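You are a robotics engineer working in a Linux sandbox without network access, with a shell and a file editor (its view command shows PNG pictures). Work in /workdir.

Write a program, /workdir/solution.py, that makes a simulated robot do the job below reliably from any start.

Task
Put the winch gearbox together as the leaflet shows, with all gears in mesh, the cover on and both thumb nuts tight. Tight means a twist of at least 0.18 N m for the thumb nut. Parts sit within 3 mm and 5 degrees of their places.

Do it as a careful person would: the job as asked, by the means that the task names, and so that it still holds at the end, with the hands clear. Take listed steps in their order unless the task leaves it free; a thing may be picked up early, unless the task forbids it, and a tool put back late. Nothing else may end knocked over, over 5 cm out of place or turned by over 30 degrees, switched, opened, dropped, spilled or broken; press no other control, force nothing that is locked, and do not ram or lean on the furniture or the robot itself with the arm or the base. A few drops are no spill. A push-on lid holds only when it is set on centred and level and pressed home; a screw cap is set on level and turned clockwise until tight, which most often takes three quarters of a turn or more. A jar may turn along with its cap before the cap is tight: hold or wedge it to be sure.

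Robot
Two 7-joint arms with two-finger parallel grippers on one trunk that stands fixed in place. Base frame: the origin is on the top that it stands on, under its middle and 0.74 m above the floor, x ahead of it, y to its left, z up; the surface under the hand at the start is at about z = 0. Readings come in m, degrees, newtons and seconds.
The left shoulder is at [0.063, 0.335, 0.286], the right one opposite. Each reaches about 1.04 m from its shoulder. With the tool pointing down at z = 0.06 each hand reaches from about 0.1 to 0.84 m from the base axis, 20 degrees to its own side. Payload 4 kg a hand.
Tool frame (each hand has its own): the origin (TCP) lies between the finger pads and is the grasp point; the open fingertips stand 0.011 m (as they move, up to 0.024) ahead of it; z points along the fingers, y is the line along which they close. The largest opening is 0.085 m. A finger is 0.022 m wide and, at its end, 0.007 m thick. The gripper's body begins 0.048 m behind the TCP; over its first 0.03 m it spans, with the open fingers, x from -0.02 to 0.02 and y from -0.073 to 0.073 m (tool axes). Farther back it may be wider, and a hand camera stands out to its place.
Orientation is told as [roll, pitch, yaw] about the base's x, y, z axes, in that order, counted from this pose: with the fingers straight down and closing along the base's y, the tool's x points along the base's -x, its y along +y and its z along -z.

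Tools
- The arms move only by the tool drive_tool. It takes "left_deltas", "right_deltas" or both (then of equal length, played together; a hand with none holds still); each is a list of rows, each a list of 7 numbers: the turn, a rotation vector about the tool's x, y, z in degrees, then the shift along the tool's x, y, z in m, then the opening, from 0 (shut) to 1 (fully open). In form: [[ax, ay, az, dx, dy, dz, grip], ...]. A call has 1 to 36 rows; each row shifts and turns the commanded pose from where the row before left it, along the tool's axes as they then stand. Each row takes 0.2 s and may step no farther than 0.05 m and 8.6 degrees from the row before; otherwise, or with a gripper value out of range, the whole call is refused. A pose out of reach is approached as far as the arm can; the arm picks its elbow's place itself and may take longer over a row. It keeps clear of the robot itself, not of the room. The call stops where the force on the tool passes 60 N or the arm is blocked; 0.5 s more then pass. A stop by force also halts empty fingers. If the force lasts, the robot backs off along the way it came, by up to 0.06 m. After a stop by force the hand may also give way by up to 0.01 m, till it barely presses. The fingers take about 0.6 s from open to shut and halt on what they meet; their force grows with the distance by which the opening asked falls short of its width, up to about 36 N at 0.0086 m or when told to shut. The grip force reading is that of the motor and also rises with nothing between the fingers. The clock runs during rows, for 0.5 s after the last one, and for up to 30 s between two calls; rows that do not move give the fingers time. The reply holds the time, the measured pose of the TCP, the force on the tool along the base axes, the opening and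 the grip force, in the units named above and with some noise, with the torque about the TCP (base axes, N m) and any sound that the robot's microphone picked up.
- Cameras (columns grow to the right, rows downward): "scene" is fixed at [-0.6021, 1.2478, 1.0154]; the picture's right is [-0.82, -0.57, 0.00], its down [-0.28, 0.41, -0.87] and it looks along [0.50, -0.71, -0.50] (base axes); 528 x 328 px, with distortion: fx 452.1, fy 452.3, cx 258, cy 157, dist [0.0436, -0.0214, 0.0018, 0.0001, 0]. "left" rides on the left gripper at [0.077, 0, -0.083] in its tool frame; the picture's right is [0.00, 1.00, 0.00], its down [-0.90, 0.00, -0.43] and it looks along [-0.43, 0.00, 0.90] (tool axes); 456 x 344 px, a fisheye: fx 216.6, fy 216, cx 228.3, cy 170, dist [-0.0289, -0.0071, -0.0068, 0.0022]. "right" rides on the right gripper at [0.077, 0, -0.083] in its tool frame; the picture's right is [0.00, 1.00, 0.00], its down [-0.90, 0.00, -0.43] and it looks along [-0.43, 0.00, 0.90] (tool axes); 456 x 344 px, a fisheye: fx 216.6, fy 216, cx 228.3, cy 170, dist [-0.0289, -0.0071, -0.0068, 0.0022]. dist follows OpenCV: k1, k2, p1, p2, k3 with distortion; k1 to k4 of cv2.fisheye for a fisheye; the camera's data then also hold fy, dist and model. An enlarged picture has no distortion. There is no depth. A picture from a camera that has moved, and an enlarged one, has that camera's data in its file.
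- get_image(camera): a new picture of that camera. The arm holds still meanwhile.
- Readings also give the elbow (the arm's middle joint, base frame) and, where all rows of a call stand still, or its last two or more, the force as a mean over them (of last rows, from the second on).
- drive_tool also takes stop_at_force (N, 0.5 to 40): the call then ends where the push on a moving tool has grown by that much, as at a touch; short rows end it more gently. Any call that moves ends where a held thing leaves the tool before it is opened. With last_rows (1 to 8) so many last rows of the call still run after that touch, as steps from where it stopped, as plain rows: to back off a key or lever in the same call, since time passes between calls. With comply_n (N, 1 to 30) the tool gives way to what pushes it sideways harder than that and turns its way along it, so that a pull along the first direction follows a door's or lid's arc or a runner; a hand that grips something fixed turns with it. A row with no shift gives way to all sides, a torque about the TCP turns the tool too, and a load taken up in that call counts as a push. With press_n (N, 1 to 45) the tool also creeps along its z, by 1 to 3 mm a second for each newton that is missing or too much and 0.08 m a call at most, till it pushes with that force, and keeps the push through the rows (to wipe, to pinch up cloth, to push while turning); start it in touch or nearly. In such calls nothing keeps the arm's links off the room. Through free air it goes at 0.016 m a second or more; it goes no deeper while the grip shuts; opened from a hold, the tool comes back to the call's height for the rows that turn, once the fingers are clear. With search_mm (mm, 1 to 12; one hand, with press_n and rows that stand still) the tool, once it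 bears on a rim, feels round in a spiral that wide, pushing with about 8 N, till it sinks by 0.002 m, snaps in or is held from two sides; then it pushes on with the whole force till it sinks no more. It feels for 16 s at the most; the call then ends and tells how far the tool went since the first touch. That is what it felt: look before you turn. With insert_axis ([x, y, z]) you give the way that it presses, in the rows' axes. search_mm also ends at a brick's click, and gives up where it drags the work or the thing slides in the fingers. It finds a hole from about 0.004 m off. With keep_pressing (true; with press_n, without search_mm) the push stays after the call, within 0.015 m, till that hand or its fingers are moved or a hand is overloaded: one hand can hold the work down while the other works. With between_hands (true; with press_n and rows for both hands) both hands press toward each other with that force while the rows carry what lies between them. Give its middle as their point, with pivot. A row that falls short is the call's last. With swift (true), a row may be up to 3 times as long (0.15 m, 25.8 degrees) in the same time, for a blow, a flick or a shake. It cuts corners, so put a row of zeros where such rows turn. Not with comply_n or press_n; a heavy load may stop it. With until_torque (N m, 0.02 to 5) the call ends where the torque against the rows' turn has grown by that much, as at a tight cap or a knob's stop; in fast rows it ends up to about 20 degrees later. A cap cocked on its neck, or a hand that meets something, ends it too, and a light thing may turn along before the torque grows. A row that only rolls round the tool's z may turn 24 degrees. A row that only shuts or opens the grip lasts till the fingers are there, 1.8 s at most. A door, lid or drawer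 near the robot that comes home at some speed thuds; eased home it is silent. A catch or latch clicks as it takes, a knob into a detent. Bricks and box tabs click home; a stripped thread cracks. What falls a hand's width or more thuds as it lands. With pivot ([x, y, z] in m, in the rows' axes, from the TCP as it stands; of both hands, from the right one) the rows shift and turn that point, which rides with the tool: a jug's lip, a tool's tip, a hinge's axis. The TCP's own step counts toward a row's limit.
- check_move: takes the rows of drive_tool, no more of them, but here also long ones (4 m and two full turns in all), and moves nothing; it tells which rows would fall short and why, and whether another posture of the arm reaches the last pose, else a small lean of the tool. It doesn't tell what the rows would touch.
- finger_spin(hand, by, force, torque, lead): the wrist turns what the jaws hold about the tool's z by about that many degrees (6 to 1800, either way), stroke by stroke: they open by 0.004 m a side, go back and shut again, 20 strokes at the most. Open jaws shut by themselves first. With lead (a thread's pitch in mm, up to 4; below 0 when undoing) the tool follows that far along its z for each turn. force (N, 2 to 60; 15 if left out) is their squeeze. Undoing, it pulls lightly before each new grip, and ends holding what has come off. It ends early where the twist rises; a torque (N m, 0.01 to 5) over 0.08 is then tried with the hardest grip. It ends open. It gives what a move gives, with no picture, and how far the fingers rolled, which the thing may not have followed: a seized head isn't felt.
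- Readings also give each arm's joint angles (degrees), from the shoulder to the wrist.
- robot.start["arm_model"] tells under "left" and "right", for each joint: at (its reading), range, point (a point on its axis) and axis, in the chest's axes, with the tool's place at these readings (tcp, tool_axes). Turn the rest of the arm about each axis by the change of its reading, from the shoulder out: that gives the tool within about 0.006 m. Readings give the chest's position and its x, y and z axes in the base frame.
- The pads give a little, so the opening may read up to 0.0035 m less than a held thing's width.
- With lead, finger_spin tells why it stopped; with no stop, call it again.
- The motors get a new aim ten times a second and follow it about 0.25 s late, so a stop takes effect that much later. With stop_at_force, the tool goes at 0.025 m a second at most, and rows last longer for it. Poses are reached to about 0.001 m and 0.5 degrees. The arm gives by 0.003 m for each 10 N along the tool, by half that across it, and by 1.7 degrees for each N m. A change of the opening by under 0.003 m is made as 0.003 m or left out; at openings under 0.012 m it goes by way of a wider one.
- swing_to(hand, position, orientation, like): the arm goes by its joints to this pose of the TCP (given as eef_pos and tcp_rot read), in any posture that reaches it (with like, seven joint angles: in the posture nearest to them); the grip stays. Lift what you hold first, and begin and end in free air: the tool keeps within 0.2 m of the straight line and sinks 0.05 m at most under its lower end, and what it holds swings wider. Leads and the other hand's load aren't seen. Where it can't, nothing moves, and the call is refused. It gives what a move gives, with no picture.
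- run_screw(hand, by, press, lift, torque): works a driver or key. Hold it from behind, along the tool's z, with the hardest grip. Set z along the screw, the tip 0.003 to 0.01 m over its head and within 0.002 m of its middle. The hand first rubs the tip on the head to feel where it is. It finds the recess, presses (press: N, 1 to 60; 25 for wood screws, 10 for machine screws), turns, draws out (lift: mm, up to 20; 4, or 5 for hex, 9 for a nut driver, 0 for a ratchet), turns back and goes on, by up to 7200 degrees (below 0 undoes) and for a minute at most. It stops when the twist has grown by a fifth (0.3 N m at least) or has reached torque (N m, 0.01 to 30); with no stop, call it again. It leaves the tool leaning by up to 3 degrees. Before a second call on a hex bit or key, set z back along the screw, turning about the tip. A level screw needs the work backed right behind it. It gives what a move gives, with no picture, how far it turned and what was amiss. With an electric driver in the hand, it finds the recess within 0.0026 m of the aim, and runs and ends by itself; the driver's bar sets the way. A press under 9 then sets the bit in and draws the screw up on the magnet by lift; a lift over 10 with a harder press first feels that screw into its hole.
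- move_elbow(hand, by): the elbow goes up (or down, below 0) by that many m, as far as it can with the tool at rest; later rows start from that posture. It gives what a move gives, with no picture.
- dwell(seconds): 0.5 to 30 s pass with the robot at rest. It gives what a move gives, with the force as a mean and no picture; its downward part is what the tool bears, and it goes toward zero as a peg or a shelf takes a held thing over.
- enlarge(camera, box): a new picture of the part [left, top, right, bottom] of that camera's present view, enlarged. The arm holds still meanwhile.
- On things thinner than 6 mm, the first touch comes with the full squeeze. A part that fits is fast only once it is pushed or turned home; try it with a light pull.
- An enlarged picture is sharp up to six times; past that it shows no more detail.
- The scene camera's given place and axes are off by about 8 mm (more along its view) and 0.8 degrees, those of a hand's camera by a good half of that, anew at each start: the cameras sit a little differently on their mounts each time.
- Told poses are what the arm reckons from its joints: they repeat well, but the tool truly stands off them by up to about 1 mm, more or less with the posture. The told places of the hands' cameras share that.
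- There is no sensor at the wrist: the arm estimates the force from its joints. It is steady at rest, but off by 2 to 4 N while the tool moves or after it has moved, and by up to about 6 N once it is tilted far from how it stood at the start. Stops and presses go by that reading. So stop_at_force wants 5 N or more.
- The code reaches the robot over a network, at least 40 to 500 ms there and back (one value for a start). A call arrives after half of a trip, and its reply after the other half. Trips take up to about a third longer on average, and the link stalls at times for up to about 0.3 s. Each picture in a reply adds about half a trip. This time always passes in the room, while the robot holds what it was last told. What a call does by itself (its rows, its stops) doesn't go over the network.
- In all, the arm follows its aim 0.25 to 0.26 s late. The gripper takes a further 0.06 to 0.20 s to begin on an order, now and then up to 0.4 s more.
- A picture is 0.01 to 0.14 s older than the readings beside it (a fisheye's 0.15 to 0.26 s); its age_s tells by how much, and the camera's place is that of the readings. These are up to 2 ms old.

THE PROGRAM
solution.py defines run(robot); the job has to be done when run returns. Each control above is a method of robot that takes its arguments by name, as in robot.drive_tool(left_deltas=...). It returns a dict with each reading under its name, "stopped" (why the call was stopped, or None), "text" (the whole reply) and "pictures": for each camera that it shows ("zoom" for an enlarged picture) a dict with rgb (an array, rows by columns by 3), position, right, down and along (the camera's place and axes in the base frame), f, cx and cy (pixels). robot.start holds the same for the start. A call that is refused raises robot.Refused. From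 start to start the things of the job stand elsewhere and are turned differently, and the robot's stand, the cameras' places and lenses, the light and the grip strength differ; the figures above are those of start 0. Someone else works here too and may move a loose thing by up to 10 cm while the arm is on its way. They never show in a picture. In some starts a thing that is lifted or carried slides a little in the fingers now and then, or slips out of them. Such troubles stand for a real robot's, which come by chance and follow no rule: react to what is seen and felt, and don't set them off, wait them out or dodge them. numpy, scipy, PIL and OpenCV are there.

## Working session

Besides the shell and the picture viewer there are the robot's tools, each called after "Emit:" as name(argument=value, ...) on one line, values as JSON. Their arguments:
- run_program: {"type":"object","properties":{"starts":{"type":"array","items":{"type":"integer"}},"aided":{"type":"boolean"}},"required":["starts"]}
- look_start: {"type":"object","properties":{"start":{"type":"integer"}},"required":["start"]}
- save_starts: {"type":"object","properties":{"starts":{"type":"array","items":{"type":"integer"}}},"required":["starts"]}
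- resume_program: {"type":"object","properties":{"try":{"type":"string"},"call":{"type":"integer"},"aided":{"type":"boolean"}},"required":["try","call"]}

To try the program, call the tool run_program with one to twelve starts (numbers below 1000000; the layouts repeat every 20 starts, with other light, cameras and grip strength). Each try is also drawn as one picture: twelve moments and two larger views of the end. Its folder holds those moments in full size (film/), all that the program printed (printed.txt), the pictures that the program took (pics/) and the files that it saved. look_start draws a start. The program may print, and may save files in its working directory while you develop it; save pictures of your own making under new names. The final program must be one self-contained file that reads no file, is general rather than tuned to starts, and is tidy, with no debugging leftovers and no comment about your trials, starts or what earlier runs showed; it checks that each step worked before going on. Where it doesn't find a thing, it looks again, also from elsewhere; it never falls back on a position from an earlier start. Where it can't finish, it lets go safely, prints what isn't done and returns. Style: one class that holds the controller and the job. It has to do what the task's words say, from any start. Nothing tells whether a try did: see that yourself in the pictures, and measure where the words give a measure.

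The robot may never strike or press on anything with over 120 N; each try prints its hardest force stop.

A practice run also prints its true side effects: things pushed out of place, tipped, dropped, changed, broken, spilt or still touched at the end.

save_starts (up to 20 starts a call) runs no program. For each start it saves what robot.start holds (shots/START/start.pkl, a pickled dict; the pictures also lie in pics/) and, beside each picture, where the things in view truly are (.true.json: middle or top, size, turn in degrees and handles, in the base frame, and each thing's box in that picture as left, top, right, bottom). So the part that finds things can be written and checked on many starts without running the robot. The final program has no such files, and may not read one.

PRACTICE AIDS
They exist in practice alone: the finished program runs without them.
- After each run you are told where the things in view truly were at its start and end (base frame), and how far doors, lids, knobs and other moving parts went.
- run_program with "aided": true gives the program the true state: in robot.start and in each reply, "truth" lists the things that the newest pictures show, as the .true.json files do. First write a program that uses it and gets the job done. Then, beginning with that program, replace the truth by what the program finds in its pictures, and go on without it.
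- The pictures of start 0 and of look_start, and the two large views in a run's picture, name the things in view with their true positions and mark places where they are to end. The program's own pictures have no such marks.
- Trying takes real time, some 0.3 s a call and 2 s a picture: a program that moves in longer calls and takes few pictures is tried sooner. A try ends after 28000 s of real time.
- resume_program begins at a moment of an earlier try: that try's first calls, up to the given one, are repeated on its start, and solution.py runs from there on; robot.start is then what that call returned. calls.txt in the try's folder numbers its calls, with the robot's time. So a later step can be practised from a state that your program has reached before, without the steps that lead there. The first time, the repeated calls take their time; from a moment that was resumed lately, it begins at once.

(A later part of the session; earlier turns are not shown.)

```bash
cd /workdir; sed -n 1,420p src/main.py
```

```text
"""Puts the winch gearbox together with both arms, guided by the hand cameras.

Each part is known by its edges, which are fitted to enlarged pictures: on the
bench, in the hand and in the case. Poses are 4 x 4 matrices in the base frame.
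Lengths are in metres and angles in radians; only the shapes are drawn up in mm.
"""
import heapq
from contextlib import suppress
from itertools import product
from types import SimpleNamespace as Record

import cv2
import numpy as np

MM = 1e-3
DEG = np.pi / 180
UP = np.array([0.0, 0.0, 1.0])
FLIP = np.diag([1.0, -1.0, -1.0, 1.0])
SIDE = {'left': 1, 'right': -1}
OTHER = {'left': 'right', 'right': 'left'}
OPENING = 0.085     # of the fingers, at the most
TIP = 0.023         # from the TCP to the fingertips
WRIST = 0.31        # from the TCP back to the wrist
BOARD = 0.012       # the top of the board
CARRY = 0.15        # the lowest TCP height for crossing the bench
POSTURE = [-13, 4, 25, 98, 0, 78, 38]   # the joint angles of a parked arm
SMALL = ('planet', 'sun', 'nut')
TILTS = (0, 14, 28, 42, 56, 72, 90, 108, 126, 144, 162, 180)
# A slack tells how far a fit may shift and turn a shape, along and about x, y and z.
LEVEL = [4 * MM, 4 * MM, 0, 0, 0, 5 * DEG]


def pose(place=(0, 0, 0), turn=(0, 0, 0)):
    """A pose from a position and a rotation matrix or vector."""
    out = np.eye(4)
    out[:3, :3] = turn if np.ndim(turn) == 2 else cv2.Rodrigues(np.array(turn, float))[0]
    out[:3, 3] = place
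    return out


def spin(angle):
    return pose(turn=UP * angle)


def carry(frame, points):
    return np.asarray(points) @ frame[:3, :3].T + frame[:3, 3]


def local(frame, points):
    return (np.asarray(points) - frame[:3, 3]) @ frame[:3, :3]


def unit(vectors):
    return vectors / (np.linalg.norm(vectors, axis=-1, keepdims=True) + 1e-12)


def polar(radius, angle, z=0.0):
    return np.stack(np.broadcast_arrays(radius * np.cos(angle), radius * np.sin(angle), z), -1)


def around(count):
    return np.arange(count) * 2 * np.pi / count


def wrap(angle, period=2 * np.pi):
    return (angle + period / 2) % period - period / 2


def lean(frame):
    """The level rotation vector that takes the vertical to the frame's z."""
    x, y, z = frame[:3, 2]
    return unit(np.array([-y, x, 0.0])) * np.arccos(np.clip(z, -1, 1))


def tilt(frame):
    return np.arccos(np.clip(frame[..., 2, 2], -1, 1))


def heading(frame):
    """Where the frame's x points once its z is set upright."""
    return np.arctan2(frame[..., 1, 0] - frame[..., 0, 1], frame[..., 0, 0] + frame[..., 1, 1])


def pointing_down(place, azimuth, leaning=(0, 0, 0)):
    """A tool pose with its camera on the side of that azimuth."""
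    return pose(place, leaning) @ spin(azimuth) @ FLIP


def doubled(normals):
    """Directions at twice their angle, so that an edge counts with either sign."""
    x, y = normals.T
    return np.stack([x * x - y * y, 2 * x * y], 1).astype(np.float32)


def sample(image, pixels):
    return cv2.remap(image, pixels.astype(np.float32), None, cv2.INTER_LINEAR)


def disc(radius):
    return cv2.getStructuringElement(cv2.MORPH_ELLIPSE, (2 * round(radius) + 1,) * 2)


def draw_shape(step, solids, circles, lines=(), walls=(), grips=(), slab=None, teeth=0, phases=1):
    """A shape from its measures in mm, with the origin under its middle.

    Solids are upright tubes (x, y, inner radius, outer radius, bottom, top), and walls
    names those whose outline shows. Circles are (x, y, radius, z). A grip is (distance
    from the axis, width, bottom, top); the first one is the grip for fitting the part.
    A slab is a plate (half length, half width, top).
    """
    points, tangents, lines = [], [], list(lines)
    if slab:
        corners = np.array(slab) * [[1, 1, 1], [-1, 1, 1], [-1, -1, 1], [1, -1, 1]]
        lines += zip(corners, np.roll(corners, 1, 0))
    for x, y, radius, z in circles:
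        angles = around(max(12, int(2 * np.pi * radius / step)))
        points.append(polar(radius, angles, z) + [x, y, 0])
        tangents.append(polar(1, angles + np.pi / 2))
    for start, end in np.array(lines, float):
        count = max(2, round(np.linalg.norm(end - start) / step))
        points.append(start + np.outer((np.arange(count) + 0.5) / count, end - start))
        tangents.append(np.tile(unit(end - start), (count, 1)))
    points, solids = np.vstack(points) * MM, np.reshape(solids, (-1, 6)) * MM
    return Record(points=points, tangents=np.vstack(tangents), step=step * MM, solids=solids,
                  walls=solids[list(walls)], grips=np.array(grips) * MM, teeth=teeth, phases=phases,
                  slab=slab and np.array(slab) * MM, middle=UP * points[:, 2].max() / 2,
                  radius=np.linalg.norm(points[:, :2], axis=1).max())


def draw_flanks(teeth, r0, w0, r1, w1, z):
    return [(polar(r0, a, z) + polar(side * w0, a + np.pi / 2),
             polar(r1, a, z) + polar(side * w1, a + np.pi / 2))
            for a in around(teeth) for side in (-1, 1)]


def draw_chamfer(radius, z, inward, down):
    """The two circles of a broken corner."""
    return [(0, 0, radius - inward, z), (0, 0, radius, z - down)]


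def draw_gear(teeth, hub, root, tip):
    tips = [polar(tip, a, np.array([2.3, 13.7])) + polar(side * 0.68, a + np.pi / 2)
            for a in around(teeth) for side in (-1, 1)]
    return draw_shape(
        1.2, [(0, 0, 5.2, hub, 16, 27), (0, 0, 5.2, root, 0, 16), (0, 0, 5.2, tip - 1, 1, 15)],
        [*draw_chamfer(hub, 27, 0.55, 0.55), *draw_chamfer(5.3, 27, -0.55, 0.55), (0, 0, hub, 16),
         *draw_chamfer(root, 16, 0.55, 0.55), *draw_chamfer(root, 0, 0.55, -0.55), (0, 0, 5.85, 0)],
        tips + draw_flanks(teeth, root, 0.45, tip - 0.4, 0.45, 16)
        + draw_flanks(teeth, root + 0.3, 1.7, tip - 0.3, 0.68, 1.3),
        walls=[0], grips=[(0, 2 * hub, 16, 27), (0, 2 * tip - 1, 0, 16)], teeth=teeth, phases=4)


PINS = [*polar(33.75, around(3))[:, :2], (0, 0)]
STUDS = [(0, 77.5), (0, -77.5)]


def draw_shapes():
    ears = (77.5, -77.5)
    return {
        'planet': draw_gear(15, 11, 15.9, 20.9),
        'sun': draw_gear(12, 9.4, 12.2, 17.25),
        'nut': draw_shape(
            1.0, [(0, 0, 3.3, 14, 5.5, 15), (0, 0, 3.3, 7, 0, 5.5)],
            [*draw_chamfer(13.5, 15, 0.5, 0.5), *draw_chamfer(3.4, 15, -0.6, 0.5), (0, 0, 14, 6),
             (0, 0, 6.9, 0.1), (0, 0, 3.7, 0.1), (0, 0, 7, 5)],
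            walls=[0, 1], grips=[(0, 27.2, 4, 15)]),
        'ring': draw_shape(
            2.0, [(0, 0, 50.5, 61.75, 0, 16)],
            [(0, 0, 61.5, 15.8), (0, 0, 55.8, 15.8), (0, 0, 61.5, 0.2)],
            draw_flanks(42, 50.3, 0.35, 55.3, 0.7, 16), walls=[0],
            grips=[(56, 11.5, 6, 16), (-56, 11.5, 6, 16)], teeth=42, phases=4),
        'cover': draw_shape(
            2.0, [(0, 0, 0, 22, 18, 34), (0, 0, 0, 62, 0, 18)] + [(x, 0, 3.7, 10, 13, 18) for x in ears],
            [(0, 0, 21.8, 33.8), (0, 0, 22, 18), (0, 0, 61.8, 17.8), (0, 0, 61.8, 0.2)]
            + [(x, 0, radius, 18) for x in ears for radius in (3.7, 10)],
            [((side * 62, y, 18), (side * 72, y, 18)) for side in (1, -1) for y in (9, -9)],
            walls=[0, 1], grips=[(0, 44, 18, 34)], teeth=2, phases=45),
        'case': draw_shape(
            2.5, [(0, 0, 0, 68, 12, 28), (0, 0, 62.2, 68, 28, 33.7)]
            + [(*pin, 0, 4.85, 28, 53.7) for pin in PINS]
            + [(*stud, 0, *rest) for stud in STUDS for rest in ((8.05, 12, 58), (2.9, 58, 77))],
            [(0, 0, 68.2, 33.5), (0, 0, 64, 33.3), (0, 0, 62.4, 28.2)]
            + [(*pin, 3.5, 53.7) for pin in PINS] + [(*stud, 8, 58) for stud in STUDS],
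            walls=range(2, 10), slab=(80, 100, 12), teeth=1, phases=90),
        'board': draw_shape(5.0, [], [], slab=(135, 370, 12)),
    }


def draw_seat(name, kind, place, z, entry):
    """A part's place in the case; it may first touch with its bottom at the entry height."""
    return Record(name=name, kind=kind, place=np.array([*place, z]) * MM, entry=(entry - z) * MM, at=None)


def loose_part(kind, at, score, sure=False, atop=False):
    """A part that is yet to be fitted: sure once seen from close by, atop if it lies on another."""
    return Record(kind=kind, at=at, score=score, sure=sure, atop=atop)


class GearboxFitter:
    """The controller of both arms and the job that it does."""

    def __init__(self, robot):
        self.robot = robot
        self.now = robot.start
        self.shapes = draw_shapes()
        self.seats = ([draw_seat('ring gear', 'ring', (0, 0), 28, 34)]
                      + [draw_seat(f'planet gear {k + 1}', 'planet', PINS[k], 28, 54) for k in range(3)]
                      + [draw_seat('sun gear', 'sun', (0, 0), 28, 54), draw_seat('cover', 'cover', (0, 0), 45, 64)]
                      + [draw_seat(f'thumb nut {k + 1}', 'nut', STUDS[k], 69.5, 77) for k in range(2)])
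        self.lens = robot.start['pictures']
        self.fixing = {hand: np.linalg.inv(self.tool(hand)) @ self.told(self.lens[hand]) for hand in SIDE}
        self.mount = {hand: np.eye(4) for hand in SIDE}
        self.shoulder = {hand: np.add(robot.start['arm_model'][hand]['point'][1], robot.start['chest position'])
                         for hand in SIDE}
        self.grip = {hand: 1.0 for hand in SIDE}
        self.grid = np.stack(np.meshgrid(np.arange(200), np.arange(-230, 230), [0], indexing='ij'), -1)[:, :, 0] * 3 * MM
        self.room = np.ones(self.grid.shape[:2], np.float32)
        self.case = self.board = self.bare = self.hold = None
        self.loose = []
        self.surveys = 0

    # ---------------------------------------------------------------- the job

    def work(self):
        todo = list(self.seats)
        try:
            self.prepare()
            while todo:
                self.fit_in(todo[0])
                if todo[0].kind == 'nut':
                    self.tighten(todo[0])
                todo.pop(0)
        except (RuntimeError, self.robot.Refused) as trouble:
            print(f'Stopped: {trouble}. Not done: {", ".join(seat.name for seat in todo)}.')
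        self.clear_hands()

    def prepare(self):
        """Find the case, learn from it how each camera sits, and take stock."""
        for hand in SIDE:
            self.unwind(hand)
        for _ in range(3):
            views = self.overviews()
            if self.find_case(views) and all(self.calibrate(hand) for hand in SIDE) and self.find_board(views):
                self.take_stock(views)
                return
            self.case = None
        raise RuntimeError('the gear case on its board was not found')

    def fit_in(self, seat):
        """Bring a part to its seat, and see that it sits there."""
        misses = dict.fromkeys(SIDE, 0)
        for _ in range(12):
            hand, part = self.find_part(seat, misses)
            if not self.pick_up(hand, part):
                misses[hand] += 1
                continue
            if self.held_square():
                misses[hand] += 1
                self.insert(seat)
            if self.hold:
                self.set_down()
            elif self.seated(hand, seat):
                return
            else:
                self.survey()
        raise RuntimeError(f'the {seat.name} could not be put in')

    def find_part(self, seat, misses):
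        """A loose part for the seat, seen from close by, and the hand that is to take it."""
        for tries in range(4):
            while part := self.next_part(seat.kind):
                hand = min(SIDE, key=lambda hand: self.effort(hand, part, seat) + 2 * misses[hand])
                self.use(hand)
                found = self.examine(hand, part)
                if found and part.kind == seat.kind:
                    return hand, part
                if not found and not tries and part.score > 0.45:
                    break
            self.survey()
        raise RuntimeError(f'no {seat.name} was found')

    def next_part(self, kind):
        """The likeliest loose part of that kind; what lies on the case has to come off first."""
        likely = [part for part in self.loose
                  if part.kind == kind or ({kind, part.kind} == {'sun', 'nut'} and not part.sure)]
        return max(likely, default=None, key=lambda part: part.score + part.sure + 2 * part.atop
                   if part.kind == kind else 0.4 * min(part.score, 1.1 - part.score))

    def pick_up(self, hand, part):
        shape = self.shapes[part.kind]
        grasp = self.choose(hand, self.grasps(part), part)
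        if not grasp:
            return False
        self.grip[hand] = grasp.gap / OPENING
        if not self.travel(hand, grasp.tool @ pose(-0.045 * UP)):
            return False
        view = self.look(hand, carry(part.at, shape.middle), shape.radius + 0.015)
        at, score = self.best(part.kind, [part.at], [view], 5 * MM, [3 * MM] * 2 + [0.3 * MM, 0, 0, 2 * DEG])
        if score < 0.4:
            self.survey()
            return False
        tool = pose(carry(at, shape.middle) - carry(part.at, shape.middle)) @ grasp.tool
        self.move(hand, tool @ pose(0.7 * MM * UP), stride=4 * MM, stop_at_force=8)
        if np.linalg.norm(self.tool(hand)[:3, 3] - tool[:3, 3]) < 3 * MM:
            self.fingers(hand, 0)
            self.hold = Record(hand=hand, kind=part.kind, grip=grasp.grip, at=np.linalg.inv(self.tool(hand)) @ at)
        if not self.holding():
            self.let_go(hand, grasp.gap)
            return False
        self.forget(part)
        self.rise(hand)
        if not self.in_hand():
            self.survey()
        return bool(self.hold)

    def insert(self, seat):
        """Lower the held part into its seat and let go; keep hold of it if it will not go in."""
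        hand, gap = self.hold.hand, self.hold.grip[1] + 7 * MM
        plan = self.choose(hand, [Record(cost=0, gap=gap, tool=self.setting(seat, azimuth), azimuth=azimuth)
                                  for azimuth in around(36)])
        if not plan or not self.come_over(seat, plan.azimuth):
            return
        twist, nudges = 0.0, 0
        for _ in range(6):
            if not self.line_up(seat, plan.azimuth, twist):
                break
            nudge = pose(polar(MM * (nudges > 1), nudges * 2.4))
            over, goal = (nudge @ self.setting(seat, plan.azimuth, height, twist)
                          for height in (seat.entry + 3 * MM, -1.5 * MM))
            self.move(hand, over, goal, stride=2 * MM, stop_at_force=10)
            short = self.tool(hand)[2, 3] - goal[2, 3] - 1.5 * MM
            if short < max(0.4 * seat.entry, 3.5 * MM) or not self.holding():
                self.let_go(hand, gap)
                return
            if seat.kind in ('planet', 'sun') and short < 0.02:
                twist += 0.3 * 2 * np.pi / self.shapes[seat.kind].teeth
            else:
                nudges += 1
            self.move(hand, pose((seat.entry + 5 * MM - short) * UP) @ self.tool(hand), stride=5 * MM)
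        self.rise(hand)

    def come_over(self, seat, azimuth):
        """Carry the held part over its seat, and look for the case anew if it has been moved."""
        hand = self.hold.hand
        for _ in range(4):
            self.use(hand)
            height = 0.088 - seat.place[2]
            arrived = self.travel(hand, self.setting(seat, azimuth, height))
            if not (self.in_hand() and self.held_square()):
                return False
            if arrived and self.check_case(hand, 0.02):
                goal = self.setting(seat, azimuth, height)
                if np.linalg.norm(goal[:3, 3] - self.tool(hand)[:3, 3]) > 4 * MM:
                    self.move(hand, goal)
                return True
            if arrived:
                self.use(OTHER[hand])
                self.find_case([self.overview(OTHER[hand], self.case[1, 3])])
        self.use(hand)
        return False

    def line_up(self, seat, azimuth, twist):
        """Hold the part just over its seat, by the pictures of both; whether they still show both."""
        hand = self.hold.hand
        for _ in range(3):
            self.move(hand, self.setting(seat, azimuth, seat.entry + 5 * MM, twist), stride=0.01)
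            if not (self.in_hand() and self.held_square() and self.check_case(hand, 5 * MM)):
                return False
            if np.linalg.norm((self.setting(seat, azimuth, 0, twist) - self.tool(hand))[:2, 3]) < 1.5 * MM:
                break
        return True

    def setting(self, seat, azimuth, height=0.0, twist=0.0):
        """The tool pose near that azimuth that holds the part in mesh, so high over its seat."""
        wanted = azimuth - heading(self.case) + heading(FLIP @ self.hold.at)
        if seat.kind in ('planet', 'sun', 'cover'):
            wanted += wrap(self.mesh(seat) + twist - wanted, 2 * np.pi / self.shapes[seat.kind].teeth)
        return self.case @ pose(seat.place + height * UP, wanted * UP) @ np.linalg.inv(self.hold.at)

    def mesh(self, seat):
        """The turn in the case at which a gear's teeth, or the cover's ears, go in."""
        if seat.kind == 'cover':
            return np.pi / 2
        teeth, phases = self.shapes[seat.kind].teeth, []
        for mate in self.seats[:1] if seat.kind == 'planet' else self.seats[1:4]:
            pin = (seat if seat.kind == 'planet' else mate).place
            toward = np.arctan2(pin[1], pin[0])
            if seat.kind == 'planet':
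                passed = (toward - heading(mate.at)) * self.shapes['ring'].teeth
            else:
                passed = (heading(mate.at) - toward - np.pi) * self.shapes['planet'].teeth
            phases.append(toward * teeth - passed - np.pi)
        return np.angle(np.exp(1j * np.array(phases)).sum()) / teeth

    def seated(self, hand, seat):
        """Look whether a part sits in its seat, and note how the gears stand now."""
        at = self.inspect(hand, seat)
        if at is None:
            return False
        seat.at = pose(seat.place, heading(at) * UP)
        solids = self.shapes[seat.kind].solids.copy()
        solids[:, :2] = carry(seat.at, solids[:, :3] * [1, 1, 0])[:, :2]
        solids[:, 4:] += seat.place[2]
        self.shapes['case'].solids = np.vstack([self.shapes['case'].solids, solids])
        if seat.kind == 'planet':
            view = self.look(hand, carry(self.case, 0.044 * UP), 0.068)
            view.blockers.append((self.case, self.shapes['case'].solids))
            for gear in self.seats[:self.seats.index(seat)]:
                guesses = self.turned(gear.kind, self.case @ gear.at)
                at, _ = self.best(gear.kind, guesses, [view], 0, [0.5 * MM] * 2 + [0, 0, 0, 5 * DEG])
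                gear.at = pose(gear.place, (heading(at) - heading(self.case)) * UP)
        return True

    def inspect(self, hand, seat):
        """The pose in the case of a part that sits in its seat, seen from up to three sides."""
        shape, views = self.shapes[seat.kind], []
        for swing in (None, -45 * DEG, 45 * DEG):
            place = carry(self.case, seat.place)
            if swing or np.linalg.norm(self.tool(hand)[:3, 3] - place) > 0.15:
                self.look_over(hand, place, swing or 0, 0.17)
```

```bash
cd /workdir; sed -n 420,830p src/main.py
```

```text
                self.look_over(hand, place, swing or 0, 0.17)
            if not self.check_case(hand, 0.01):
                continue
            views.append(self.look(hand, carry(self.case, seat.place + shape.middle), shape.radius + 0.012))
            views[-1].blockers.append((self.case, self.shapes['case'].solids))
            guesses = self.turned(seat.kind, self.case @ pose(seat.place))
            at, score = self.best(seat.kind, guesses, views, (2 * MM, 8 * MM), [2 * MM] * 3 + [2 * DEG] * 2 + [5 * DEG])
            at = np.linalg.inv(self.case) @ at
            off = at[:3, 3] - seat.place
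            askew = seat.kind == 'cover' and abs(wrap(heading(at) - np.pi / 2, np.pi)) > 3 * DEG
            placed = np.linalg.norm(off[:2]) < 2.5 * MM and off[2] < 3 * MM and tilt(at) < 5 * DEG and not askew
            if placed and score > 0.55 - 0.05 * len(views):
                return at
        return None

    def set_down(self):
        """Stand the held part on a free patch of the board, as upright as the arm can."""
        hand, taken = self.hold.hand, []
        for _ in range(4):
            gap = self.hold.grip[1] + 0.012
            plan = self.choose(hand, self.standings(gap, taken))
            if not plan:
                break
            arrived = self.travel(hand, pose(0.035 * UP) @ plan.tool)
            if not self.in_hand():
                self.survey()
                return
            if arrived:
                at = self.tool(hand) @ self.hold.at
                goal = pose((BOARD + plan.drop - self.lowest(self.hold.kind, at)) * UP) @ self.tool(hand)
                self.move(hand, goal, stride=2 * MM, stop_at_force=8)
                if self.tool(hand)[2, 3] - goal[2, 3] < 5 * MM:
                    at = self.tool(hand) @ self.hold.at
                    self.loose.append(loose_part(self.hold.kind, at, 1.0, sure=True))
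                    self.let_go(hand, gap)
                    return
                taken.append(at[:3, 3])
                self.rise(hand)
        raise RuntimeError('there is no free place to set a part down')

    def tighten(self, seat):
        """Spin a thumb nut down its stud, stroke by stroke, until it is tight on the cover."""
        place = carry(self.case, seat.place)
        hand = min(SIDE, key=lambda hand: abs(np.linalg.norm(place[:2] - self.shoulder[hand][:2]) - 0.43))
        _, width, low, _ = self.shapes['nut'].grips[0]
        wide, shut, tight = width + 9 * MM, width - 3 * MM, False
        self.use(hand)
        for _ in range(4):
            at = self.inspect(hand, seat)
            if at is None:
                self.survey()
                continue
            if tight and at[2, 3] < seat.place[2] - 4 * MM:
                return
            place = carry(self.case, at[:3, 3]) + (low + 2.5 * MM + TIP) * UP
            start = pointing_down(place, self.bearing(hand, pose(place)) + 120 * DEG)
            self.grip[hand] = wide / OPENING
            self.travel(hand, pose(0.02 * UP) @ start)
            self.move(hand, start, stride=2 * MM, stop_at_force=8)
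            if self.tool(hand)[2, 3] - place[2] < 3 * MM:
                tight = self.run_nut(hand, start, wide, shut)
            self.let_go(hand, wide)
        raise RuntimeError(f'the {seat.name} did not come tight')

    def run_nut(self, hand, start, wide, shut):
        """Turn the nut between the fingers clockwise; whether it then bore the full twist."""
        lead, rows, floor = 1 * MM, 10, carry(self.case, 0.063 * UP)[2] + 6 * MM + TIP
        for _ in range(13):
            self.fingers(hand, shut)
            sink = min(lead * 24 / 360, max(start[2, 3] - floor, 0) / rows)
            self.drive(hand, [[0, 0, 24, 0, 0, sink]] * rows, until_torque=0.25)
            stop = self.now['stopped'] or ''
            turned = (heading(start @ FLIP) - heading(self.tool(hand) @ FLIP) + 0.5) % (2 * np.pi) - 0.5
            self.grip[hand] = wide / OPENING
            self.drive(hand, [[0] * 6] + [[0, 0, -turned / DEG / rows, 0, 0, 0]] * rows)
            start = pose(-sink * rows * UP) @ start
            if np.linalg.norm((self.tool(hand) - start)[:3, 3]) > 0.7 * MM:
                self.move(hand, start)
            if 'torque' in stop:
                break
        for _ in range(3):
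            self.now = self.robot.finger_spin(hand=hand, by=60, lead=lead / MM, torque=0.3)
            if 'rose to the torque' in (self.now['stopped'] or ''):
                return True
        return False

    def clear_hands(self):
        try:
            if self.hold:
                self.set_down()
        except (RuntimeError, self.robot.Refused):
            self.move(self.hold.hand, pose(-0.3 * UP) @ self.tool(self.hold.hand), stride=4 * MM, stop_at_force=6)
            self.let_go(self.hold.hand, self.hold.grip[1] + 0.012)
        for hand in SIDE:
            self.park(hand)

    # ---------------------------------------------------------------- finding things

    def overviews(self):
        """Both halves of the bench from above, each time from a slightly different place."""
        spread = 0.26 + 0.05 * np.sin(2.0 * self.surveys)
        self.surveys += 1
        for hand in SIDE:
            self.park(hand)
        return [self.overview(hand, SIDE[hand] * spread) for hand in SIDE]

    def overview(self, hand, y):
        self.travel(hand, pointing_down((0.31, y, 0.45), 0))
        tiles = [self.picture(hand, (x, y + aside, 0), 0.145)
                 for aside in (-0.1, 0.1, -0.3, 0.3) for x in (0.17, 0.42)]
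        self.park(hand)
        return self.mosaic(hand, tiles, y)

    def survey(self):
        views = self.overviews()
        self.find_case(views)
        self.take_stock(views)

    def find_case(self, views):
        if self.case is None:
            guesses = self.turned('case', np.eye(4))
        else:
            guesses = [spin(heading(self.case) + angle * DEG) for angle in range(-60, 61, 4)]
        found = [self.best('case', [pose((*spot[:2], BOARD)) @ guess for guess in guesses], [view], 0.02, LEVEL)
                 for view in views for spot in self.circles(view, 0.068, 0.045)]
        at, score = max(found, key=lambda one: one[1])
        if score > 0.35:
            self.case = at
        return score > 0.35

    def check_case(self, hand, span):
        """Measure the case with this hand's camera; whether it is still about where it was."""
        view = self.look(hand, carry(self.case, 0.03 * UP), 0.12)
        if self.hold:
            view.blockers.append((self.tool(hand) @ self.hold.at, self.shapes[self.hold.kind].solids))
        at, score = self.best('case', [self.case @ spin(a * DEG) for a in (-3, 0, 3)], [view], span, LEVEL)
        if score > 0.45:
            self.case = at
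        return score > 0.45

    def calibrate(self, hand):
        """Fit the camera's seat on its mount to views of the case from several sides."""
        self.use(hand)
        middle, views = carry(self.case, 0.03 * UP), []
        for swing, z, out in ((-70, 0.22, 0), (0, 0.17, -0.03), (70, 0.22, 0), (60, 0.28, 0.11)):
            self.look_over(hand, middle, SIDE[hand] * swing * DEG, z, out)
            views.append(self.look(hand, middle, 0.125))
        guesses = [self.case @ spin(angle * DEG) for angle in (-3, 0, 3, 177, 180, 183)]
        slack = [5 * MM] * 3 + [DEG, DEG, 3 * DEG]
        alone = [self.best('case', guesses, [view], (0.025, 0.015), slack)[0] for view in views]
        at = pose((*alone[1][:2, 3], BOARD), heading(alone[1]) * UP)
        alone = [one @ spin(np.pi * (one[:3, 0] @ at[:3, 0] < 0)) for one in alone]
        matches = [self.match('case', one, view, MM) for one, view in zip(alone, views)]
        slack = [0.02, 0.02, 0, 0, 0, 2 * DEG, 5 * MM, 5 * MM, 8 * MM] + [0.6 * DEG] * 3
        for reach in (0.02, 0.005, 0.002):
            at = self.adjust(at, views, matches, reach, slack, np.zeros(12))
        at = self.fit('case', at, views, slack)
        if min(self.score('case', at, [view]) for view in views) < 0.5:
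            self.mount[hand] = np.eye(4)
            return False
        self.case = at
        return True

    def find_board(self, views):
        guesses = [pose(-BOARD * UP) @ self.case @ spin(angle * DEG) for angle in range(-8, 9)]
        self.board, score = self.best('board', guesses, views, 0.15, LEVEL)
        return score > 0.3

    def take_stock(self, views):
        """List the loose parts, and map what else stands on the bench."""
        wanted = [seat.kind for seat in self.seats if seat.at is None]
        self.loose = []
        for kind in set(wanted) - set(SMALL):
            found = [self.recognise(kind, [view], spot, (0,), (0.012, 0.012))
                     for view in views for spot in self.circles(view, 0.0617, 0.025)]
            at, score = max(found, key=lambda one: one[1])
            if score > 0.3:
                self.loose.append(loose_part(kind, at, score))
        large = [('case', self.case)] + [(part.kind, part.at) for part in self.loose]
        self.bare = np.any([self.bare_floor(view) for view in views], 0)
        for kind, at in large:
            self.claim(kind, at)
        apart, on_top = [], []
        for view in views:
            for spot in self.tangles(view):
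                alone = sample(np.float32(self.bare), self.cells(spot + polar(0.033, around(24)))[None]).mean()
                if min(self.distance(kind, local(at, [spot]))[0] for kind, at in large) < 0.012:
                    on_top.append((view, spot, 0.045, 0.33))
                elif alone > 0.55:
                    floor = BOARD * (self.distance('board', local(self.board, [spot - UP]))[0] < 0)
                    apart.append((view, spot, floor, alone))
        self.list_small(apart, SMALL)
        clear = [part.kind for part in self.loose if part.score > 0.33]
        self.list_small(on_top, [kind for kind in SMALL if clear.count(kind) < wanted.count(kind)])

    def list_small(self, spots, kinds):
        """Add what the spots most look like to the loose parts; only the planets are of brass."""
        found = []
        for view, spot, floor, trust in spots:
            rings = spot + polar(np.arange(1, 31, 2)[:, None] * MM, around(36))
            colours = sample(view.image, self.project(view, rings)[0])
            dark = colours[:8].mean(2).min() < np.median(colours[-2:]) - 0.6
            brass = (colours[3:8, :, 0] - colours[3:8, :, 2]).mean() > 0.2
            for kind in kinds:
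                if dark and (kind == 'planet') == brass:
                    point = self.on_plane(view, self.project(view, spot)[0], floor + self.shapes[kind].middle[2])
                    at, score = self.recognise(kind, [view], point, (0, 28), 0.012, MM)
                    found.append(loose_part(kind, at, score * (0.8 if brass else trust), atop=floor > BOARD))
        for part in sorted(found, key=lambda part: -part.score):
            known = [other.at for other in self.loose if other.kind in SMALL]
            known += [self.case @ seat.at for seat in self.seats if seat.at is not None and seat.kind in SMALL]
            if part.score > 0.15 and all(np.linalg.norm((part.at - at)[:2, 3]) > 0.02 for at in known):
                self.loose.append(part)

    def bare_floor(self, view):
        """Which cells of the bench show the colour of the mat or, on the board, that of the board."""
        pixels, _ = self.project(view, self.grid)
        colour = cv2.blur(sample(view.image, pixels), (2, 2))
        seen = colour.min(2) > 2.9
        shade = colour.mean(2)
        tint = colour - shade[..., None]
        out = self.distance('board', local(self.board, self.grid.reshape(-1, 3) - UP)).reshape(seen.shape)
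        bare = np.zeros_like(seen)
        for swatch, where in (((out > 0.02) & (out < 0.1), out > -0.012), (out < -0.01, out < 0.015)):
            if (swatch & seen).any():
                off = np.linalg.norm(tint - np.median(tint[swatch & seen], 0), axis=2)
                bare |= where & seen & (off < 0.1) & (np.abs(shade - np.median(shade[swatch & seen])) < 0.8)
        return bare

    def claim(self, kind, at):
        """Strike a known thing from the map, and work out how far each cell lies from the rest."""
        points = local(at, (self.grid + (at[2, 3] + 0.01) * UP).reshape(-1, 3))
        self.bare |= self.distance(kind, points).reshape(self.bare.shape) < (0.02 if kind == 'case' else 0.011)
        clutter = cv2.morphologyEx(np.uint8(~self.bare), cv2.MORPH_OPEN, disc(2))
        outside, inside = (cv2.distanceTransform(mask, cv2.DIST_L2, 3) for mask in (1 - clutter, clutter))
        self.room = (outside - inside) * 3 * MM

    def circles(self, view, radius, z):
        """Where a view from above shows circles of about that radius."""
        field = cv2.GaussianBlur(cv2.pyrDown(view.field), (0, 0), 1.2)
        size = radius * view.f / (self.camera(view)[2, 3] - z) / 2
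        kernel = np.zeros((2 * round(size) + 3,) * 2 + (2,), np.float32)
        rim = polar(1, around(200))[:, :2]
        kernel[tuple(np.round(size * rim[:, ::-1] + len(kernel) // 2).astype(int).T)] = doubled(rim)
        strength = sum(cv2.filter2D(field[..., k], -1, kernel[..., k], borderType=cv2.BORDER_CONSTANT) for k in (0, 1))
        return self.peaks(view, strength, 3, 25, 0.4 * strength.max(), z)

    def tangles(self, view):
        """Where a view from above shows a small knot of edges in all directions."""
        field = cv2.pyrDown(view.field)
        spread = cv2.GaussianBlur(np.linalg.norm(field, axis=2), (0, 0), 6.5)
        strength = spread - np.linalg.norm(cv2.GaussianBlur(field, (0, 0), 6.5), axis=2)
        strength[strength < cv2.dilate(strength, disc(6))] = 0
        return self.peaks(view, strength, 60, 15, np.median(spread) + 0.15, 0.02)

    def peaks(self, view, strength, count, spacing, least, z):
        spots = []
        for _ in range(count):
            _, value, _, pixel = cv2.minMaxLoc(strength)
            if value > least:
                cv2.circle(strength, pixel, spacing, -1, -1)
                spots.append(self.on_plane(view, 2 * np.array(pixel), z))
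        return spots

    def examine(self, hand, part):
        """Look at a loose part from two sides, to learn what it is and how it lies."""
        middle, views = carry(part.at, self.shapes[part.kind].middle), []
        for side in (-1, 1):
            self.look_over(hand, middle, side * 50 * DEG, 0.23, 0.02)
            views.append(self.look(hand, middle, self.shapes[part.kind].radius + 0.03))
        kind = part.kind
        at, score = self.recognise(kind, views, middle, TILTS[:3] if kind in SMALL else (0, 7, 14, 21), (0.018, 0.018))
        if score < 0.72:
            for other in SMALL if kind in SMALL else [kind]:
                found, better = self.recognise(other, views, middle, TILTS, (0.018, 0.018))
                if better > score and self.plausible(other, found):
                    kind, at, score = other, found, better
        if score < (0.55 if kind == 'nut' else 0.45) or not self.plausible(kind, at):
            self.forget(part)
            return False
        if tilt(at) < 5 * DEG:
            z = min((0, BOARD), key=lambda z: abs(z - at[2, 3]))
            if abs(z - at[2, 3]) < 3 * MM:
                at = self.fit(kind, pose((*at[:2, 3], z), heading(at) * UP), views, LEVEL)
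        part.kind, part.at, part.score, part.sure = kind, at, score, True
        self.claim(kind, at)
        return True

    def plausible(self, kind, at):
        """Whether a loose part can lie like that: on the bench or on the work, and not in a taken seat."""
        bottom, place = self.lowest(kind, at), at[:3, 3] * [1, 1, 0]
        over_board = self.distance('board', local(self.board, [place]))[0] < 0
        taken = any(np.linalg.norm(carry(self.case, seat.place) - at[:3, 3]) < 6 * MM
                    for seat in self.seats if seat.at is not None)
        return -5 * MM < bottom < (0.11 if over_board else BOARD + 5 * MM) and not taken

    def forget(self, part):
        self.loose = [other for other in self.loose if other is not part]

    def holding(self):
        """Whether the fingers are still kept apart by the part."""
        if self.hold and not -5 * MM < self.now[self.hold.hand + '_finger_gap'] - self.hold.grip[1] < 3 * MM:
            self.hold = None
        return bool(self.hold)

    def in_hand(self):
        """Measure how the part sits in the fingers; whether it is still there."""
        if not self.holding():
            return False
        hold, shape = self.hold, self.shapes[self.hold.kind]
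        tool = self.tool(hold.hand)
        at = tool @ hold.at
        views = [self.look(hold.hand, carry(at, shape.middle), shape.radius + 0.01)]
        views += [self.look(hold.hand, carry(at, (x, y, top)), 0.022) for x, y, *_, top in shape.solids if x]
        pads = tool @ pose((TIP - 5 * MM) * UP)
        slack = [4 * MM, MM, 2 * MM, 2 * DEG, 5 * DEG, 5 * DEG]

        def swung(about, angles):
            return [pads @ pose(turn=np.multiply(about, angle * DEG)) @ np.linalg.inv(pads) @ at for angle in angles]

        sags = swung((1, 0, 0), (-8, -4, 0, 4, 8) if hold.kind == 'ring' else [0])
        found, score = self.best(hold.kind, sags, views, 3 * MM, slack, pads)
        if score < 0.5:
            guesses = [guess for one in swung((0, 1, 0), range(-40, 41, 10)) for guess in self.turned(hold.kind, one)]
            other, better = self.best(hold.kind, guesses, views, (0.01, 0.008), slack, pads)
            found, score = (other, better) if better > score else (found, score)
        if not self.holding():
            return False
        if score > 0.35:
            hold.at = np.linalg.inv(tool) @ found
        return True

    def held_square(self):
        """Whether the part is held by its proper grip, along the fingers."""
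        proper = self.hold.grip[1] == self.shapes[self.hold.kind].grips[0][1]
        return proper and tilt(FLIP @ self.hold.at) < 15 * DEG

    # ---------------------------------------------------------------- pictures

    @staticmethod
    def told(picture):
        u, _, vt = np.linalg.svd(np.stack([picture['right'], picture['down'], picture['along']], 1))
        return pose(picture['position'], u @ vt)

    def picture(self, hand, middle, radius):
        """An enlarged picture of a round patch."""
        lens, camera = self.lens[hand], self.tool(hand) @ self.fixing[hand] @ self.mount[hand]
        rays = unit(local(camera, middle + polar(radius, around(16))))
        angle = np.arccos(rays[:, 2:])
        bent = angle * np.polyval([*lens['dist'][::-1], 1], np.minimum(angle, 1.3) ** 2)
        pixels = unit(rays[:, :2]) * bent * [lens['f'], lens['fy']] + [lens['cx'], lens['cy']]
        size = np.array(lens['rgb'].shape[1::-1])
        low = np.clip(pixels.min(0), 0, size - 24)
        high = np.clip(pixels.max(0), low + 24, size)
        self.now = {**self.now, **self.robot.enlarge(camera=hand, box=[int(edge) for edge in (*low, *high)])}
        return self.now['pictures']['zoom']

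    def look(self, hand, middle, radius):
        picture = self.picture(hand, middle, radius)
        view = self.view(hand, self.told(picture), np.log(picture['rgb'].astype(np.float32) + 20),
                         picture['f'], (picture['cx'], picture['cy']))
        half = self.now[hand + '_finger_gap'] / 2
        fingers = [(x, side * (half + out), 0, radius, -0.08, z) for side in (-1, 1) for x in (-0.007, 0, 0.007)
                   for out, radius, z in ((0.004, 0.0055, TIP), (0.012, 0.009, -0.005), (0.022, 0.013, -0.025))]
        view.blockers.append((self.tool(hand), np.array(fingers)))
        return view

    def look_over(self, hand, point, swing, z, out=0.0):
        """Bring the camera over a point, on the side that lies so far round from straight out."""
        azimuth = self.bearing(hand, pose(point)) + swing
        place = np.array([*point[:2], z]) + polar(out, azimuth)
        place[0] = max(place[0], 0.2)
        tools = [pointing_down(place + rise * UP, azimuth) for rise in np.arange(0, 0.2, 0.02)]
        clear = [tool for tool in tools if self.clear_aloft(hand, tool)]
        self.travel(hand, (clear or tools[-1:])[0])

    def mosaic(self, hand, tiles, y, size=0.7 * MM):
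        """Join enlarged pictures taken from one place into a view straight down."""
        told = self.told(tiles[0])
        down = pointing_down(told[:3, 3], -np.pi / 2)
        f, centre = told[2, 3] / size, np.array([y + 0.43 - told[1, 3], 0.58 - told[0, 3]]) / size
        extent = (round(0.86 / size), round(0.55 / size))
        total = np.zeros((*extent[::-1], 4), np.float32)
        for tile in tiles:
            lens = np.array([[tile['f'], 0, tile['cx']], [0, tile['f'], tile['cy']], [0, 0, 1]])
            warp = (np.array([[f, 0, centre[0]], [0, f, centre[1]], [0, 0, 1]])
                    @ down[:3, :3].T @ self.told(tile)[:3, :3] @ np.linalg.inv(lens))
            fades = [np.minimum(np.arange(n), np.arange(n)[::-1]).clip(0, 40) / 40 for n in tile['rgb'].shape[:2]]
            weight = np.outer(*fades)[..., None].astype(np.float32) ** 2
            image = np.log(tile['rgb'].astype(np.float32) + 20)
            patch = cv2.warpPerspective(np.dstack([image * weight, weight]), warp, extent)
            shared = (patch[::4, ::4, 3] > 0.1) & (total[::4, ::4, 3] > 0.1)
            if shared.any():
                old, new = total[::4, ::4][shared], patch[::4, ::4][shared]
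                patch[..., :3] += np.median(old[:, :3] / old[:, 3:] - new[:, :3] / new[:, 3:], 0) * patch[..., 3:]
            total += patch
        view = self.view(hand, told, total[..., :3] / (total[..., 3:] + 1e-9), f, centre)
        view.swivel = np.linalg.inv(told) @ down
        rim = cv2.dilate(np.uint8(total[..., 3] < 1e-4), disc(5)) > 0
        view.field[rim] = view.tensor[rim] = 0
        return view

    @staticmethod
    def view(hand, told, image, f, centre):
        """A picture, in logarithms of its colours, with the strength and direction of its edges."""
        xx = yy = xy = 0
        for channel in cv2.split(image):
            soft = cv2.GaussianBlur(channel, (0, 0), 0.8)
            gx, gy = cv2.Sobel(soft, cv2.CV_32F, 1, 0), cv2.Sobel(soft, cv2.CV_32F, 0, 1)
            xx, yy, xy = xx + gx * gx, yy + gy * gy, xy + gx * gy
        grain = max(8 * float(np.median((xx + yy)[::3, ::3])), 0.02)
```

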